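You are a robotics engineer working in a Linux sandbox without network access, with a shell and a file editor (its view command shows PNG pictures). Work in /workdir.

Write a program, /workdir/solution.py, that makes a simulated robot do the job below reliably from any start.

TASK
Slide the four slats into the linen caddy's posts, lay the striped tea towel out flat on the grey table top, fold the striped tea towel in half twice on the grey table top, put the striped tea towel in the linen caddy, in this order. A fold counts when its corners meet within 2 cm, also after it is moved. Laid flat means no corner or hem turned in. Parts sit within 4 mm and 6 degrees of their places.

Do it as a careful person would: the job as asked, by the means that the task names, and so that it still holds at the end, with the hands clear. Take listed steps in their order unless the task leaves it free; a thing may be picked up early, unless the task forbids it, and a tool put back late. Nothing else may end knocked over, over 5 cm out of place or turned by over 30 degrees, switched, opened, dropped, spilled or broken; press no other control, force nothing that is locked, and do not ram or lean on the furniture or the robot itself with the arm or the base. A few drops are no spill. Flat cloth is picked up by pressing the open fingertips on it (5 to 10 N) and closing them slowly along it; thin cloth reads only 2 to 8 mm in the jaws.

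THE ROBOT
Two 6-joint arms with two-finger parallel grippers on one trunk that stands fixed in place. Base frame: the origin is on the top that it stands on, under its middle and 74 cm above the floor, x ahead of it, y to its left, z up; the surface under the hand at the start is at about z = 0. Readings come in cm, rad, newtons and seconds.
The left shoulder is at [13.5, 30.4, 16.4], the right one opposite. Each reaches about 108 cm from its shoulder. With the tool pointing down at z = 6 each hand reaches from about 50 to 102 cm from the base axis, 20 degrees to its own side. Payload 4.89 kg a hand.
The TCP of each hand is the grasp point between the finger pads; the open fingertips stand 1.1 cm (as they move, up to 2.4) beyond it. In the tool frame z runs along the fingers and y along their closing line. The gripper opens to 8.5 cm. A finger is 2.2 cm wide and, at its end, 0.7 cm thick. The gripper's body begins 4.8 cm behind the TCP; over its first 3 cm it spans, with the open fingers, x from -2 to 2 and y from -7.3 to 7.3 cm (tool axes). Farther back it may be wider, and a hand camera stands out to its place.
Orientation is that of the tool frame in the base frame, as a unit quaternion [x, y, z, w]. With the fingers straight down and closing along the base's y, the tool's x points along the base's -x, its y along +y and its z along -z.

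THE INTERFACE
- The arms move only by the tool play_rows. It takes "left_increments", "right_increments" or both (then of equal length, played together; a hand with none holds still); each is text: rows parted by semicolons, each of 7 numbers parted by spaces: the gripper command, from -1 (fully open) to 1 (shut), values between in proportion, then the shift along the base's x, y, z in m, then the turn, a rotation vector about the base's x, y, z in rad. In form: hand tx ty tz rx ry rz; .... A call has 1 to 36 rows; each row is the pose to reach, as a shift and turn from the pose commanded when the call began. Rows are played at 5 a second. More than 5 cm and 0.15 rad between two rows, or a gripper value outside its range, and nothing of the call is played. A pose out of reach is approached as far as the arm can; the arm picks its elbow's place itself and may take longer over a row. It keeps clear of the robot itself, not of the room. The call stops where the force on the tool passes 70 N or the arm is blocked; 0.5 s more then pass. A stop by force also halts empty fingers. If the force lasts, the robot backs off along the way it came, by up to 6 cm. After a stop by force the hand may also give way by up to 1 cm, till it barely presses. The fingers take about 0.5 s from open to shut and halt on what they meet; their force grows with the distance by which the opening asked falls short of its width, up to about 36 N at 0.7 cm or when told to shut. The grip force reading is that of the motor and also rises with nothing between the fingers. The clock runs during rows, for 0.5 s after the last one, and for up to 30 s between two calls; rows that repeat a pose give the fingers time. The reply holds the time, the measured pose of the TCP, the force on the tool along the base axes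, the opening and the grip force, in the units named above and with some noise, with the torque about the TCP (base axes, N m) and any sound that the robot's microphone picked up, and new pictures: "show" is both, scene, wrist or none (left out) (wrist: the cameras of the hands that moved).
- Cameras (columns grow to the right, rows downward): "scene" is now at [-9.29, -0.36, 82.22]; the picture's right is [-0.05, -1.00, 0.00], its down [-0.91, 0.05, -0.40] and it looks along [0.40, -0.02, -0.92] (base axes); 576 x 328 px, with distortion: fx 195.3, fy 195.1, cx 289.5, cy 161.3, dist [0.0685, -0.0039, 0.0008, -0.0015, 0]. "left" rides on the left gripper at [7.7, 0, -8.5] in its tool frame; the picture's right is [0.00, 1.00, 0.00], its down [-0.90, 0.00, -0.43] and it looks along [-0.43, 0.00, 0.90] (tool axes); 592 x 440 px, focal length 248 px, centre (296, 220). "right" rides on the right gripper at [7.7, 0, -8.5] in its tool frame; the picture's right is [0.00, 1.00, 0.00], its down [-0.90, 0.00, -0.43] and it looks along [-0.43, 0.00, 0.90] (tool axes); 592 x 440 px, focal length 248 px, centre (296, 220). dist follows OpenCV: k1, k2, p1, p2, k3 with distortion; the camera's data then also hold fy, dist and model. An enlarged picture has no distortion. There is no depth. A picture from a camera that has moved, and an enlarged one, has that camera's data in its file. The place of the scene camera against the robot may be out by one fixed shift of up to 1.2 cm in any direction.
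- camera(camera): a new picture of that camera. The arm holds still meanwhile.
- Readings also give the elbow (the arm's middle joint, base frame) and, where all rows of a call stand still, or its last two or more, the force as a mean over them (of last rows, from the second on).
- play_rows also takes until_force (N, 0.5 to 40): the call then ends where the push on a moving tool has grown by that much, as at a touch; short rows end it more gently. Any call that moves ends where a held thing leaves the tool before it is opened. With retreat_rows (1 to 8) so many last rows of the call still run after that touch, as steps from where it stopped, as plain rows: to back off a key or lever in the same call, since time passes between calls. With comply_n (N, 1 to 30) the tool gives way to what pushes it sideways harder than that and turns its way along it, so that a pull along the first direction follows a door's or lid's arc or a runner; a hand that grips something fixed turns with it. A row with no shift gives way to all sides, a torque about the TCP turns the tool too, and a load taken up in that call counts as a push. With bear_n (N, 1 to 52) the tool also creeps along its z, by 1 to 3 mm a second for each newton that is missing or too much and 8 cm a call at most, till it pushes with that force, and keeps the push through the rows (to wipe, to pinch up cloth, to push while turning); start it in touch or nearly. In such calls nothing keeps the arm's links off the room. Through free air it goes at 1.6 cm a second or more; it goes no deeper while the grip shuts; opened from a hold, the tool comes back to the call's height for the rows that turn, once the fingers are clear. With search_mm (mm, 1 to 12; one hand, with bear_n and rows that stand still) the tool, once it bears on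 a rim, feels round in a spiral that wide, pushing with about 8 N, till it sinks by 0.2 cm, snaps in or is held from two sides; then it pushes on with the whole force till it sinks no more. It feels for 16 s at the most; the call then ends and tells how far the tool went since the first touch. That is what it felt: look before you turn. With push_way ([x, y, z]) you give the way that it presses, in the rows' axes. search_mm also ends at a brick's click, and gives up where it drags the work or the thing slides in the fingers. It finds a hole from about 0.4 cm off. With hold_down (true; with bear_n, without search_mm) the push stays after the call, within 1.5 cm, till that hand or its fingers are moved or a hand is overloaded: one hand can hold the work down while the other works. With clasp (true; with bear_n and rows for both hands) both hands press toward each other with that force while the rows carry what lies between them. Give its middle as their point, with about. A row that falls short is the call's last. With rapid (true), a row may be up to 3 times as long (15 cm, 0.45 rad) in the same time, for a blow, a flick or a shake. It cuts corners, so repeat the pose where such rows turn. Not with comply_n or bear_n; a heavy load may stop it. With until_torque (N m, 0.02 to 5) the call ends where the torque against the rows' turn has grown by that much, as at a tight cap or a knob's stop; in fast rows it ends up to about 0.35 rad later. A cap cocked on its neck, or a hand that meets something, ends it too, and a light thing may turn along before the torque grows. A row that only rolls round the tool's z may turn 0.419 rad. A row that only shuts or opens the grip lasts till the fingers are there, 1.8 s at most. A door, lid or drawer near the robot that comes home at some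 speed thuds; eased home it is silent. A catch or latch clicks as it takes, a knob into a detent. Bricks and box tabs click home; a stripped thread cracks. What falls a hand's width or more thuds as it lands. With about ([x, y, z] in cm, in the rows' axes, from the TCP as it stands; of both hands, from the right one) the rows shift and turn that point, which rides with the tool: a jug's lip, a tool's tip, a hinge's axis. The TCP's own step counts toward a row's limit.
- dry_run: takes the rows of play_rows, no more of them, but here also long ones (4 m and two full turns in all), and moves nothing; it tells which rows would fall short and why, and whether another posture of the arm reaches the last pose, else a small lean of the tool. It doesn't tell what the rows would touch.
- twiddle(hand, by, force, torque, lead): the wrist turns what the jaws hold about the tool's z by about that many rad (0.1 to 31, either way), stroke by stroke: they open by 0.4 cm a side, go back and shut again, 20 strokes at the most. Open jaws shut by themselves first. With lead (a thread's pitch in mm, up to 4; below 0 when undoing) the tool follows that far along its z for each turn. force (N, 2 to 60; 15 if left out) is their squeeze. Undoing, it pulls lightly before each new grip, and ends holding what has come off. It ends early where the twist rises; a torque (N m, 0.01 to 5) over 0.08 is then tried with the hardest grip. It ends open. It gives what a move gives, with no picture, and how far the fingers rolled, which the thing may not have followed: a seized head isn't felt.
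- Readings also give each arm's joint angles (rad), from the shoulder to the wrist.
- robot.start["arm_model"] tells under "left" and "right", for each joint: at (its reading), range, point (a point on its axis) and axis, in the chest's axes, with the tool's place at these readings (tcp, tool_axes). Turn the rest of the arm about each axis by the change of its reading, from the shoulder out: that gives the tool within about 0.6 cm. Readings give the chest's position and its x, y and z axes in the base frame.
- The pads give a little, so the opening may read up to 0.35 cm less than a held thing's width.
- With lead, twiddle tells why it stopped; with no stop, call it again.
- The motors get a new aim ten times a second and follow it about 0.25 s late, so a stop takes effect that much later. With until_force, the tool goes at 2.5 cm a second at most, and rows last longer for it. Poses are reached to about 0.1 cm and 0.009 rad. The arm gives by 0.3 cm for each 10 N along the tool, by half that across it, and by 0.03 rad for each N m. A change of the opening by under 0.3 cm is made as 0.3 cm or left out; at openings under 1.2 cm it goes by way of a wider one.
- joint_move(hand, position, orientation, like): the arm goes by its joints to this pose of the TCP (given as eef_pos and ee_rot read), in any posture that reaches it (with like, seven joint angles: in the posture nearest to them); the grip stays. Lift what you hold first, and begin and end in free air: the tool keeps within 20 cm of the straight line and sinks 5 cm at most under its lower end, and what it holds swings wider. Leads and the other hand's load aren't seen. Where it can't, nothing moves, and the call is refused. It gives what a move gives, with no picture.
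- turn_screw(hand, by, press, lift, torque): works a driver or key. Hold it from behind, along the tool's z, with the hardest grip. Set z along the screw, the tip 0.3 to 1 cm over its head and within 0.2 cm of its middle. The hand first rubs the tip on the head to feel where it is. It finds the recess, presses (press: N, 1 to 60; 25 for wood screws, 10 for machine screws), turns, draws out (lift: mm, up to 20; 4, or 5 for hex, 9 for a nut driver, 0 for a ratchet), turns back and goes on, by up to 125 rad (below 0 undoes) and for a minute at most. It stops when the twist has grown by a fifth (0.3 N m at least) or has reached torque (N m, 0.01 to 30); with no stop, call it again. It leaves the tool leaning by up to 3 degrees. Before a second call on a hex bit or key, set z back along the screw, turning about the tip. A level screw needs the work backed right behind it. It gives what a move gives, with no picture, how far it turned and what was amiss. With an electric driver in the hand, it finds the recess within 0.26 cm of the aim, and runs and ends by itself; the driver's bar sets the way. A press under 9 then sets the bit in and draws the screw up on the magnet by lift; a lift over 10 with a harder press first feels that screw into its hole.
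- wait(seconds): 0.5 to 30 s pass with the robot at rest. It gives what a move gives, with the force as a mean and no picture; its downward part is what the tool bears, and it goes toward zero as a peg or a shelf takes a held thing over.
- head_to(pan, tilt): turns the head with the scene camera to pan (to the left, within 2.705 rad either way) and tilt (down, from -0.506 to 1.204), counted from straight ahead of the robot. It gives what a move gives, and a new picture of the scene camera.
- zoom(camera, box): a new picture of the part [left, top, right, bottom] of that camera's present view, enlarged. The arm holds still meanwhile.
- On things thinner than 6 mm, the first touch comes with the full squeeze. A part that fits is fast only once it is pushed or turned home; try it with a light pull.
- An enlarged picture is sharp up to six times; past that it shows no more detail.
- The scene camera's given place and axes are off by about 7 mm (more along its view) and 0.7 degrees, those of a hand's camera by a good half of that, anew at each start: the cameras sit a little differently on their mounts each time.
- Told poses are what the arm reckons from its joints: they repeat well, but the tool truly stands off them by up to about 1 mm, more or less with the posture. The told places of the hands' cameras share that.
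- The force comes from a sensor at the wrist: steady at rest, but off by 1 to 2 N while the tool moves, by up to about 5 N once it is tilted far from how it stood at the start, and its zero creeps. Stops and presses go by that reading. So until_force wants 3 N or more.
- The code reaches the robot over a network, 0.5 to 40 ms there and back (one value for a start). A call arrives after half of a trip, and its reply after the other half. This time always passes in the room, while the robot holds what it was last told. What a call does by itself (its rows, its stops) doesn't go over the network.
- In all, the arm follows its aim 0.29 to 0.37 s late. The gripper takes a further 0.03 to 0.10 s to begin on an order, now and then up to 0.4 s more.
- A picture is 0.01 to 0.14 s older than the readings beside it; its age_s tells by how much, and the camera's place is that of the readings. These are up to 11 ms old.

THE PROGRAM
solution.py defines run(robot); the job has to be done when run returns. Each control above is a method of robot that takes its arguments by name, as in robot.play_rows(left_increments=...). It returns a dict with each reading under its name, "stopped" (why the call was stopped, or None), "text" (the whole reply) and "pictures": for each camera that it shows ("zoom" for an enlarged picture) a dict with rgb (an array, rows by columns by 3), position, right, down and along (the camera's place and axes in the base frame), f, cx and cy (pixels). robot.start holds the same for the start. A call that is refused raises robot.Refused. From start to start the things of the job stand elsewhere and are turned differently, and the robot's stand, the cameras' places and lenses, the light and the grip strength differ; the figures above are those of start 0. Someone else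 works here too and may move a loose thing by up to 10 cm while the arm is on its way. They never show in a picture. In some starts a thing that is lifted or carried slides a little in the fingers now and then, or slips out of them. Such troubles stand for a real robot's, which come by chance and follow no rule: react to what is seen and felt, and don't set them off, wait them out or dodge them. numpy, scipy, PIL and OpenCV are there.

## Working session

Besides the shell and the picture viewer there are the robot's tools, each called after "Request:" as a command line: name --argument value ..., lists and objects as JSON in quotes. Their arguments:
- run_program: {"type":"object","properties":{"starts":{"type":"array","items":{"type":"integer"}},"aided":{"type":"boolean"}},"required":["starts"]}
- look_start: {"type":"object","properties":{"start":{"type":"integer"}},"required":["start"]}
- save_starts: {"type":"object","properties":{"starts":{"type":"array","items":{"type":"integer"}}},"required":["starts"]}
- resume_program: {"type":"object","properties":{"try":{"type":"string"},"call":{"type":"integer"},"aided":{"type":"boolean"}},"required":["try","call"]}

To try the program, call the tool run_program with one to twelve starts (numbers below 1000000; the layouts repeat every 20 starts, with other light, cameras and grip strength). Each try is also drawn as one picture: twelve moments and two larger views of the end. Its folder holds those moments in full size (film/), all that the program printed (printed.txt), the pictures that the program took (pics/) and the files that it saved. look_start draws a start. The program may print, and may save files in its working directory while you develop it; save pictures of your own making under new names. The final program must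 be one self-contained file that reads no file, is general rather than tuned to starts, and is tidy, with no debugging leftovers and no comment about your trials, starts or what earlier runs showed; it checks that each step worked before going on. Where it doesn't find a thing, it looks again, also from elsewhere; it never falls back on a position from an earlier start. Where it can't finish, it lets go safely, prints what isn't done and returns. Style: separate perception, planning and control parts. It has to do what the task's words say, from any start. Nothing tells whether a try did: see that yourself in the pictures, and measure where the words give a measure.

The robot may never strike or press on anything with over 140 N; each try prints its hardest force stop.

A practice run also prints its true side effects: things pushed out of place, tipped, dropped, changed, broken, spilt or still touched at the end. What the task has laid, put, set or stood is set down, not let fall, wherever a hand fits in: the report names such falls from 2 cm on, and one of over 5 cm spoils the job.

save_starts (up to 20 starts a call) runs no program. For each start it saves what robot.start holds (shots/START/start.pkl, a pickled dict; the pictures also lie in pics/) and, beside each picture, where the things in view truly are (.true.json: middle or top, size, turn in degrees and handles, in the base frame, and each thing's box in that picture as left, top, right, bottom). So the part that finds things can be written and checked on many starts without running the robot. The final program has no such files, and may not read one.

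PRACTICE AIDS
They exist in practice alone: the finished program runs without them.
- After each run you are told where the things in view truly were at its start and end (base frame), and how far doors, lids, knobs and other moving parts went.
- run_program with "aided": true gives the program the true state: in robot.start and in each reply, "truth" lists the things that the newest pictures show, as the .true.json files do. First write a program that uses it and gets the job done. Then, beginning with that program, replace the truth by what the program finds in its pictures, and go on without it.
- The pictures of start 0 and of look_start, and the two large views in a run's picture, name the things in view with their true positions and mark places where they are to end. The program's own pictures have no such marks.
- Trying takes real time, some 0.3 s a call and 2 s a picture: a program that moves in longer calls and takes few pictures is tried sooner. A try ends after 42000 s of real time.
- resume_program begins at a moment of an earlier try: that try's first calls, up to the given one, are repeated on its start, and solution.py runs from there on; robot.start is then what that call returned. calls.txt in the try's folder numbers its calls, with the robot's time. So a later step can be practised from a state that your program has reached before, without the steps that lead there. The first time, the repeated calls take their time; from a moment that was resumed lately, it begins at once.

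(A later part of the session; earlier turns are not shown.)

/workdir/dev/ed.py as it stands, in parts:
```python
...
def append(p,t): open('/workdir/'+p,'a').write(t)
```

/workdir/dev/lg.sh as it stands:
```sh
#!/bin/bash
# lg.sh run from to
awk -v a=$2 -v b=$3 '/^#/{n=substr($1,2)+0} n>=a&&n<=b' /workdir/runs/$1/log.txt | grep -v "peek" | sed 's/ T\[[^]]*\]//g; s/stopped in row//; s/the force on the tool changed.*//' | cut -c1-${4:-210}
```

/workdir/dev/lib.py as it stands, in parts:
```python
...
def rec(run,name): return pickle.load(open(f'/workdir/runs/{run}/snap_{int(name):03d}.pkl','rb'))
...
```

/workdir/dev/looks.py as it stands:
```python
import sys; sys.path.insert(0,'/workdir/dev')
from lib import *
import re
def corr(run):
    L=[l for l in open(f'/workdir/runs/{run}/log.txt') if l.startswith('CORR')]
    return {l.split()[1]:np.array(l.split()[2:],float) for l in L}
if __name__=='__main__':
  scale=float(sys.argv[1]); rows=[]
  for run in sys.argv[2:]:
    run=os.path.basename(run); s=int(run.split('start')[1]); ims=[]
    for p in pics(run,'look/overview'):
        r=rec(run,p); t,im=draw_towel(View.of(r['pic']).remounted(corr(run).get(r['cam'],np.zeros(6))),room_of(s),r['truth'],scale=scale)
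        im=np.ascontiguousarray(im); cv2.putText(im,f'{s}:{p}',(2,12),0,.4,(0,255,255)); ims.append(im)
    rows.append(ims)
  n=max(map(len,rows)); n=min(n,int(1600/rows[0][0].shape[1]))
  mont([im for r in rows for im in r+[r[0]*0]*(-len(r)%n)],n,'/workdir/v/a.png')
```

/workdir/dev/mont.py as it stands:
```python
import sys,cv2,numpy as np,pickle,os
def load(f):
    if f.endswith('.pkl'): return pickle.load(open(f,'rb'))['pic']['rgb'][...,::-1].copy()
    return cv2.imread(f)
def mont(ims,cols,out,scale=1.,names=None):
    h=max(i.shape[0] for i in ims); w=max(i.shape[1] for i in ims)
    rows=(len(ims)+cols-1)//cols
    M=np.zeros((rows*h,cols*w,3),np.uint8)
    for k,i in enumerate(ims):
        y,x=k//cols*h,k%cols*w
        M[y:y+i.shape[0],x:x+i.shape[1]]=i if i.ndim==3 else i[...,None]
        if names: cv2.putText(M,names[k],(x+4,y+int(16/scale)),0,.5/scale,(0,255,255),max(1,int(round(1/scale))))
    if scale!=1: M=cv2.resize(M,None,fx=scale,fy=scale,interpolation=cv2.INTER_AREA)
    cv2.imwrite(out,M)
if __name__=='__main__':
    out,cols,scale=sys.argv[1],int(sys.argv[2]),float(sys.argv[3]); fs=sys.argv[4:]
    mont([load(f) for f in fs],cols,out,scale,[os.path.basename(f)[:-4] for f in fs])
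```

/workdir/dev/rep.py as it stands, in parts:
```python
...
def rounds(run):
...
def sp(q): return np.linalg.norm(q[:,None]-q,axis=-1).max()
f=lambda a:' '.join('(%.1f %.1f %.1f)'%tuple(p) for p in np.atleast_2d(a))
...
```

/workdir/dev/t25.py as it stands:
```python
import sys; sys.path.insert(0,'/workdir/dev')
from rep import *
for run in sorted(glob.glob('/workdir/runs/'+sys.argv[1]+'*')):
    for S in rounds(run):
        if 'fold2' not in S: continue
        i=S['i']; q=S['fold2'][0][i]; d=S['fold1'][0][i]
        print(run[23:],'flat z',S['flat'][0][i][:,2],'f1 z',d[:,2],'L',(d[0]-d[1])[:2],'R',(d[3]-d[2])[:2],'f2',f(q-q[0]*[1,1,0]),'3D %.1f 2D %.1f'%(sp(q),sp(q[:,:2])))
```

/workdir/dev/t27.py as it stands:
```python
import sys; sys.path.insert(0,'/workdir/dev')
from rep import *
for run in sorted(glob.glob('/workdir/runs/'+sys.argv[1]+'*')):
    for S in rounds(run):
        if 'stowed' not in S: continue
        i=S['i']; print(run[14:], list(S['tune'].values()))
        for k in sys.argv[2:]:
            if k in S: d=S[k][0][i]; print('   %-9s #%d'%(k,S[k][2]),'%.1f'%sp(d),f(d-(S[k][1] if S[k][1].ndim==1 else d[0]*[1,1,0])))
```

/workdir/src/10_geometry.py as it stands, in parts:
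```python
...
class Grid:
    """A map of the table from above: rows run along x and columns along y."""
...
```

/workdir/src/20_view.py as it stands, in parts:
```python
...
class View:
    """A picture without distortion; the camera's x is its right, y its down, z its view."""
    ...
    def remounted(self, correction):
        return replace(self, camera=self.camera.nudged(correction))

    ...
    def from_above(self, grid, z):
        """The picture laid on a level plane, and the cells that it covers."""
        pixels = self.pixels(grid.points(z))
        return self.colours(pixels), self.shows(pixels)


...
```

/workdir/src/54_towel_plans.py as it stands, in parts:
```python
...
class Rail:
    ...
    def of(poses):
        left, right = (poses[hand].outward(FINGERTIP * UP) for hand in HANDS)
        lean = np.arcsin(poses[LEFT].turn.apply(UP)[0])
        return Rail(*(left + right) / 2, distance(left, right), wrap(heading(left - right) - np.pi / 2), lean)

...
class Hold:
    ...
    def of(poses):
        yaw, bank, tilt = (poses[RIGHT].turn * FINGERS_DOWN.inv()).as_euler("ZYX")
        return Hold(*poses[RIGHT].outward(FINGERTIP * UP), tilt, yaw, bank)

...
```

```bash
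cd /workdir; sed -i "s/print(run\[23:\],'flat z'/print(run[23:],[S['tune'].get(k) for k in sys.argv[2:]],'flat z'/; s/'f1 z',d\[:,2\],//" dev/t25.py; python3 dev/t25.py 065 aside last trials; python3 dev/t27.py 065 s_gripped stowed; python3 dev/looks.py 0.22 runs/065*
```

```text
108 [4.7, 'C', ''] flat z [0.7 0.1 0.2 1.1] L [-0.1 -0.1] R [-0.8 -0.7] f2 (0.0 0.0 0.1) (0.0 0.1 0.3) (0.1 0.3 0.4) (0.0 0.5 1.5) 3D 1.5 2D 0.5
111 [3.7, 'C', 'BCDEFA'] flat z [0.9 0.1 0.3 1.1] L [ 0.2 -0.1] R [-0.9 -0.5] f2 (0.0 0.0 0.1) (-0.2 0.1 0.2) (0.0 -0.1 0.3) (-0.6 0.3 1.3) 3D 1.4 2D 0.7
112 [4.7, 'C', ''] flat z [0.2 0.7 0.9 1. ] L [ 0.2 -0.3] R [-0.8 -0.5] f2 (0.0 0.0 0.1) (0.0 0.3 0.6) (0.0 -1.6 0.4) (1.1 0.5 1.8) 3D 2.8 2D 2.4
114 [3.7, 'B', ''] flat z [0.7 0.2 0.1 0.1] L [-0.4  0.7] R [0.5 0.7] f2 (0.0 0.0 0.1) (0.4 -0.7 0.5) (-0.7 0.0 0.5) (-0.1 -0.7 0.7) 3D 1.3 2D 1.3
115 [3.7, 'B', 'DEFABC'] flat z [0.9 0.1 0.3 1.7] L [-0.8  1.3] R [0.2 0.8] f2 (0.0 0.0 0.1) (1.0 -0.9 0.1) (-0.6 0.6 0.7) (-0.3 -0.3 1.2) 3D 2.3 2D 2.2
118 [3.7, 'B', ''] flat z [0.9 0.2 0.1 1. ] L [ 0.4 -0.1] R [-1.  -0.6] f2 (0.0 0.0 0.1) (-0.4 0.1 0.3) (0.1 0.2 0.7) (-1.2 0.8 1.6) 3D 2.1 2D 1.4
119 [3.7, 'B', 'FABCDE'] flat z [0.1 0.1 0.2 0.7] L [ 0.1 -0.8] R [-0.9 -1.2] f2 (0.0 0.0 0.1) (-0.1 0.7 0.3) (-0.2 0.4 0.5) (-1.1 1.3 1.0) 3D 1.9 2D 1.7
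065_start108 [4.7, 1.5, 3.0, 1.8, 1.0, 'C', '']
   s_gripped #281 1.3 (-2.2 -1.8 0.4) (-2.3 -1.9 0.5) (-2.4 -2.0 0.7) (-2.4 -1.9 1.7)
   stowed    #298 1.4 (0.0 0.0 0.9) (0.0 -0.1 1.1) (0.0 0.0 1.2) (-0.2 0.0 2.3)
065_start111 [3.7, 1.5, 3.0, 1.8, 1.0, 'C', 'BCDEFA']
   s_gripped #308 0.7 (-2.6 -2.3 0.4) (-2.4 -2.4 0.6) (-2.7 -2.2 0.7) (-2.2 -2.5 0.9)
   stowed    #325 1.7 (0.0 0.0 0.9) (0.2 -0.2 1.1) (0.5 0.0 1.2) (0.5 -0.8 2.3)
065_start112 [4.7, 1.5, 2.2, 1.3, 1.0, 'C', '']
   s_gripped #324 2.4 (-0.3 -1.8 0.3) (-0.3 -2.2 0.5) (-0.5 -0.4 0.1) (-1.7 -2.3 0.8)
   stowed    #341 2.5 (0.0 0.0 0.9) (0.1 -0.3 1.5) (2.2 0.2 1.2) (0.1 0.5 2.6)
065_start114 [3.7, 1.5, 2.2, 1.8, 1.0, 'B', '']
   s_gripped #495 1.6 (-1.8 -2.1 0.4) (-2.3 -1.6 0.5) (-0.8 -2.2 0.7) (-1.3 -1.7 0.6)
   stowed    #512 2.3 (0.0 0.0 0.9) (0.6 0.5 1.3) (0.6 -1.8 1.5) (1.4 -1.1 1.5)
065_start115 [3.7, 1.5, 2.2, 1.3, 0.0, 'B', 'DEFABC']
   s_gripped #390 1.9 (-1.3 -1.6 0.2) (-2.3 -1.0 0.2) (-0.8 -2.2 0.4) (-1.3 -1.3 0.4)
   stowed    #407 2.5 (0.0 0.0 0.9) (0.7 1.1 0.9) (0.8 -0.6 1.7) (2.1 -0.2 2.2)
065_start118 [3.7, 1.5, 3.0, 1.3, 1.0, 'B', '']
   s_gripped #274 1.3 (-2.2 -2.2 0.5) (-1.8 -2.3 0.6) (-2.4 -2.5 0.8) (-1.4 -3.1 1.0)
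   stowed    #291 2.1 (0.0 0.0 0.9) (0.1 -0.4 1.2) (-0.1 0.0 1.4) (-0.2 -1.5 2.3)
065_start119 [3.7, 1.5, 3.0, 1.3, 1.0, 'B', 'FABCDE']
   s_gripped #391 1.7 (-2.6 -1.5 -0.2) (-2.6 -2.1 0.4) (-2.5 -1.8 0.5) (-1.6 -2.5 0.8)
   stowed    #408 2.1 (0.0 0.0 0.9) (-0.3 -0.3 1.2) (0.4 -0.9 1.3) (-0.1 -1.9 1.8)
```

View /workdir/v/a.png

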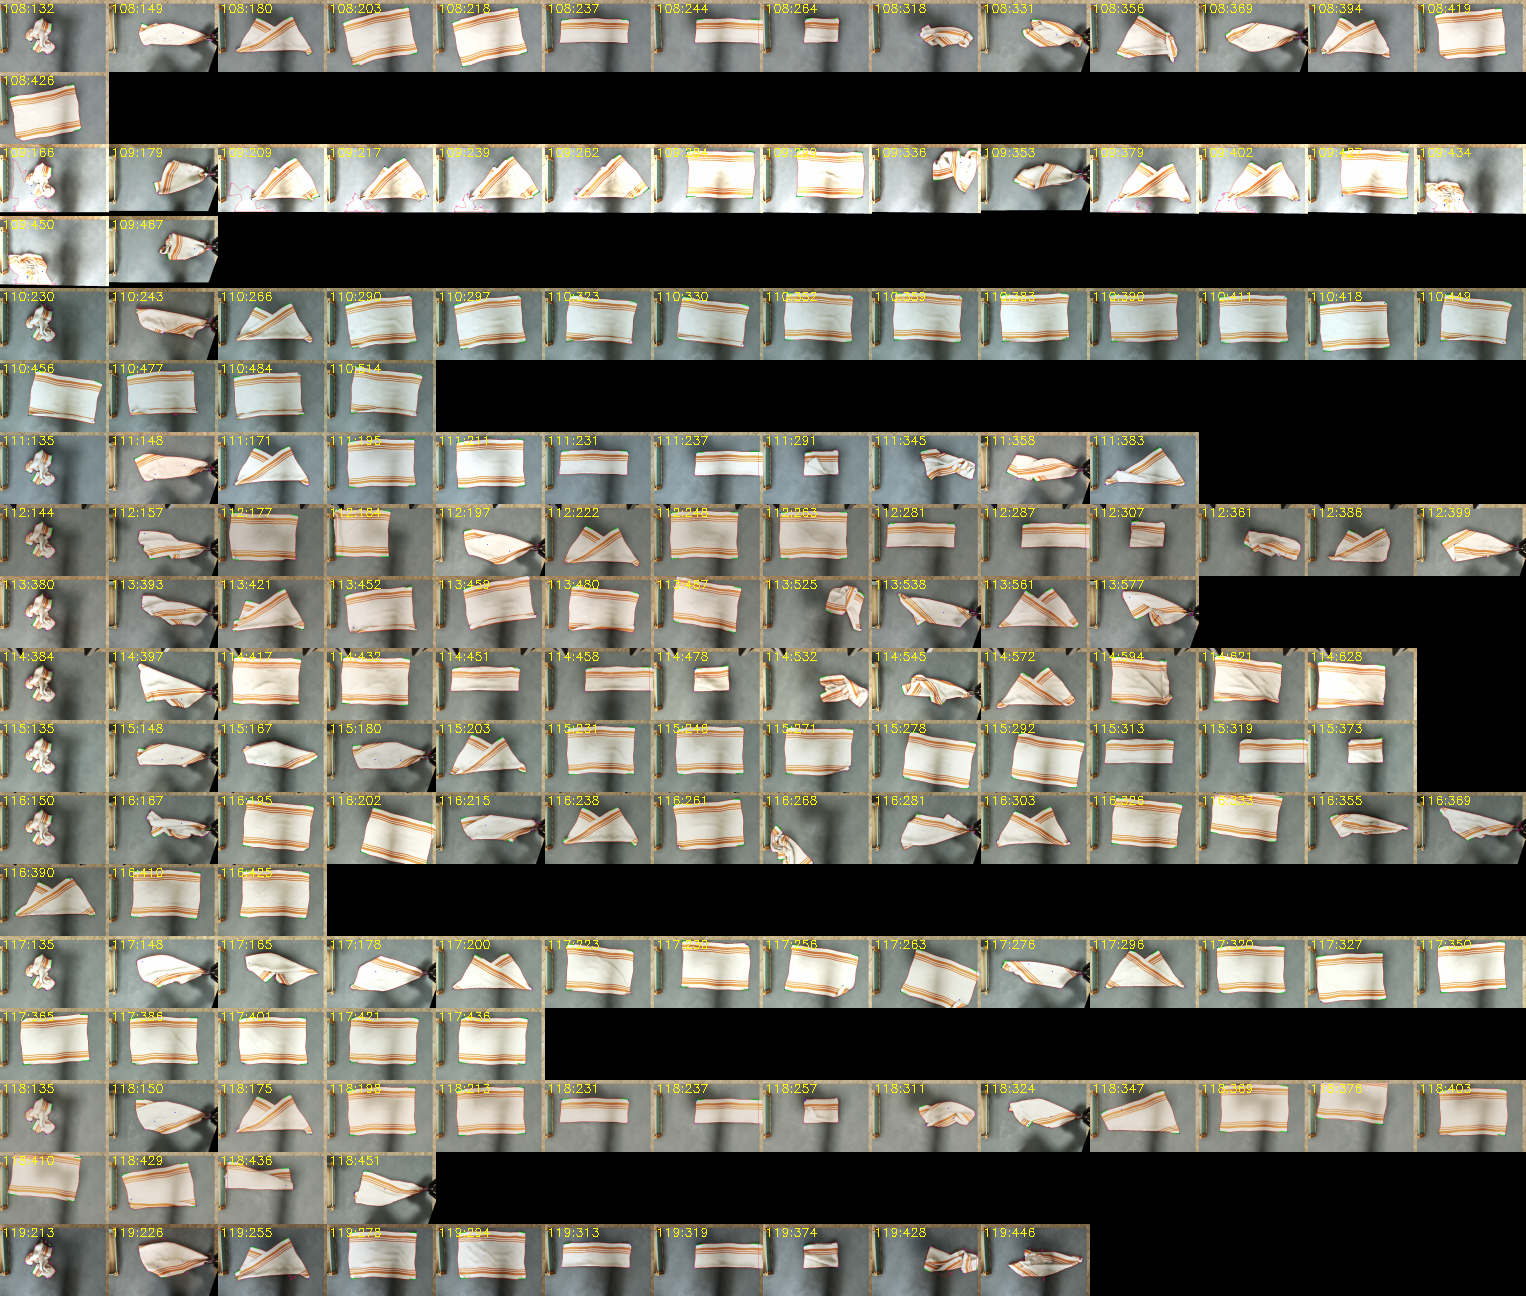

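```bash
cd /workdir; bash dev/lg.sh 065_start116 261 268 230; cat > dev/t29.py <<'E'
import sys; sys.path.insert(0,'/workdir/dev')
from lib import *
from rep import rounds,sp,f
ims=[];names=[]
for run in sorted(glob.glob('/workdir/runs/'+sys.argv[1]+'*')):
    for S in rounds(run):
        K=sorted(k for k in S if k.startswith('arch'))
        for k in K:
            d=S[k][0][S['i']]; print(run[-3:],k,f(d[2:]-S[k][1]))
        for k in ['mid'+k[4:] for k in K]+K:
            im=rec(os.path.basename(run),S[k][2])['pic']['rgb'][...,::-1]; ims.append(cv2.resize(im,(250,180),interpolation=cv2.INTER_AREA)); names.append(run[-3:]+k)
mont(ims,6,'/workdir/v/a.png',1,names)
E
python3 dev/t29.py 065
```

```text
#261 PIC right go/spread/timed/look/overview/look ([[60.1, -11.7, 0.1], [31.9, -15.4, 2.0], [33.3, -59.8, 1.3], [63.9, -57.3, 1.0]], 1.0, 2.0)
TOWEL  area 1.02 size [29.69 46.23 31.38 45.28] uneven 1.5 oblong [[30.8, -15.1], [60.3, -11.6], [64.4, -57.6], [33.1, -60.3]] [([33.2, -60.2], 1.03), ([64.3, -57.5], 1.02), ([60.2, -11.7], 1.04), ([31.0, -15.2], 0.36)]
#262 t=487.2 spread/smooth_corners/brush/travel/move/complete | l [35.42, -19.9, 2.92] y-89.9 F[0.3, 0.0, 0.5] op1.53 | r [58.65, -52.41, 2.84] y89.7 F[0.7, 0.5, 0.1] op1.53 
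#263 t=490.5 go/spread/smooth_corners/brush/move/complete | l [26.68, -12.48, 2.89] y-89.9 F[0.8, -0.1, 0.0] op1.53 | r [67.4, -59.81, 2.87] y89.7 F[0.9, 0.8, -0.2] op1.53 
#264 t=494.3 spread/smooth_corners/brush/travel/move/complete | l [55.54, -17.61, 2.96] y-89.9 F[0.2, 0.3, 0.6] op1.53 | r [38.11, -54.22, 2.9] y89.7 F[0.7, 0.7, 0.0] op1.53 
#265 t=497.6 go/spread/smooth_corners/brush/move/complete | l [62.92, -8.85, 2.93] y-89.9 F[0.0, 0.1, 0.1] op1.53 | r [30.71, -62.98, 2.84] y89.7 F[1.0, 0.7, 0.4] op1.53 
#266 t=502.6 corners/timed/look/overview/travel/move/complete | l [47.91, 53.9, 30.03] y-0.3 F[0.1, -0.6, 0.1] op8.53 | r [49.41, -33.56, 44.42] y-0.1 F[0.2, 0.7, -0.5] op8.53 
#267 t=503.7 o/spread/smooth_corners/timed/look/overview/rest | l [47.94, 53.88, 30.04] y-0.3 F[0.2, -0.4, 0.1] op8.53 | r [49.4, -33.58, 44.4] y-0.6 F[0.4, 0.3, -0.5] op8.53 
#268 PIC right o/spread/smooth_corners/timed/look/overview/look ([[46.6, -7.8, 0.1], [23.3, -8.9, 0.3], [20.5, -32.9, 1.2], [40.0, -10.9, 0.1]], 0.36, 5.7)
TOWEL  area 0.29 size [14.02 17.33 36.74 20.18] uneven 2.3 oblong [[19.0, -12.8], [30.0, -4.1], [46.9, -7.8], [20.1, -33.0]] [([20.1, -32.8], 0.34), ([46.7, -7.8], 1.05), ([23.2, -8.8], 1.01)]
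  > hem_ends None (0.0s)
  > first_hold [right, Corner([23.25, -8.76], [0.01, -1.0], [1.0, 0.07], 1.012, 0.545)] (0.0s)
111 archA (3.3 1.6 0.1) (2.5 1.9 1.2)
111 archB (3.2 1.7 0.2) (2.4 1.9 1.2)
111 archC (3.1 1.9 -0.0) (2.4 2.0 1.2)
111 archD (3.3 1.7 0.2) (2.5 2.0 1.3)
111 archE (3.2 1.7 0.1) (2.5 1.9 1.2)
111 archF (3.2 1.6 0.1) (2.5 1.9 1.2)
115 archA (2.8 1.9 0.5) (3.2 1.4 0.4)
115 archB (2.8 1.9 0.5) (3.2 1.3 0.5)
115 archC (2.8 1.9 0.5) (3.2 1.3 0.4)
115 archD (2.7 2.1 0.3) (3.2 1.4 0.6)
115 archE (2.7 2.2 0.2) (3.2 0.9 1.2)
115 archF (2.8 1.8 0.6) (3.2 1.3 0.4)
119 archA (3.3 1.5 0.2) (2.4 2.4 1.4)
119 archB (3.3 1.4 0.3) (2.4 2.3 1.4)
119 archC (3.3 1.4 0.2) (2.5 2.2 1.4)
119 archD (3.3 1.4 0.2) (2.5 2.3 1.3)
119 archE (3.3 1.4 0.2) (2.4 2.2 1.4)
119 archF (3.2 1.5 0.3) (2.4 2.3 1.4)
```

View /workdir/v/a.png

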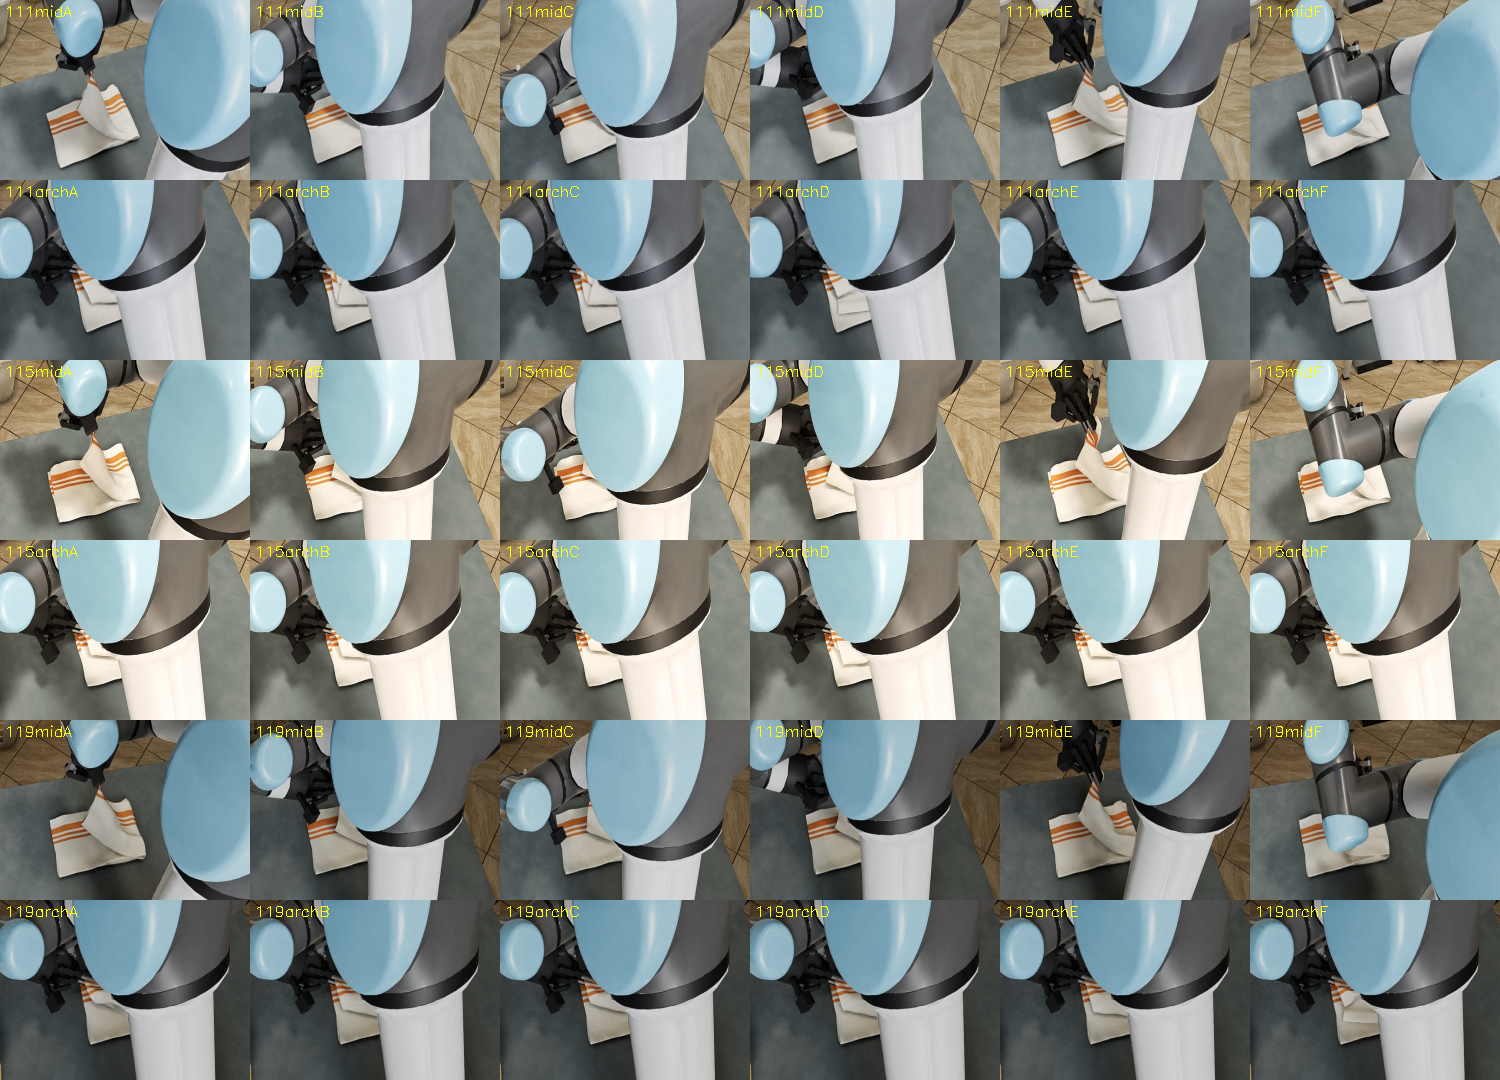

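```bash
cd /workdir; cat > dev/t30.py <<'E'
import sys; sys.path.insert(0,'/workdir/dev')
from looks import *
from rep import rounds,sp,f
ims=[];names=[]
for run in sorted(glob.glob('/workdir/runs/'+sys.argv[1]+'*')):
    b=os.path.basename(run)
    for S in rounds(run):
        if sys.argv[-1] not in S: continue
        for k in sys.argv[2:]:
            r=rec(b,S[k][2]); 
            if k in('fold1','fold2','stowed'):
                m=S[k][1].mean(0); g=Grid((m[0]-15,m[1]-15),(m[0]+15,m[1]+15),30/190) if k!='fold1' else Grid((m[0]-26,m[1]-26),(m[0]+26,m[1]+26),52/190)
                im=View.of(r['pic']).remounted(corr(b).get(r['cam'],np.zeros(6))).from_above(g,.5)[0][::-1,::-1,::-1].astype(np.uint8).copy()
            else: im=cv2.resize(r['pic']['rgb'][...,::-1],(190,190),interpolation=cv2.INTER_AREA)
            ims.append(im); names.append(run[-3:]+k+' %.1f'%sp(S[k][0]))
mont(ims,8//len(sys.argv[2:])*len(sys.argv[2:]),'/workdir/v/a.png',1,names)
E
python3 dev/t30.py 065 laid fold2 in stowed 2>&1 | tail -1 ; python3 dev/t30.py 065 laid fold2 s_in stowed
```

```text
KeyError: 'in'
```

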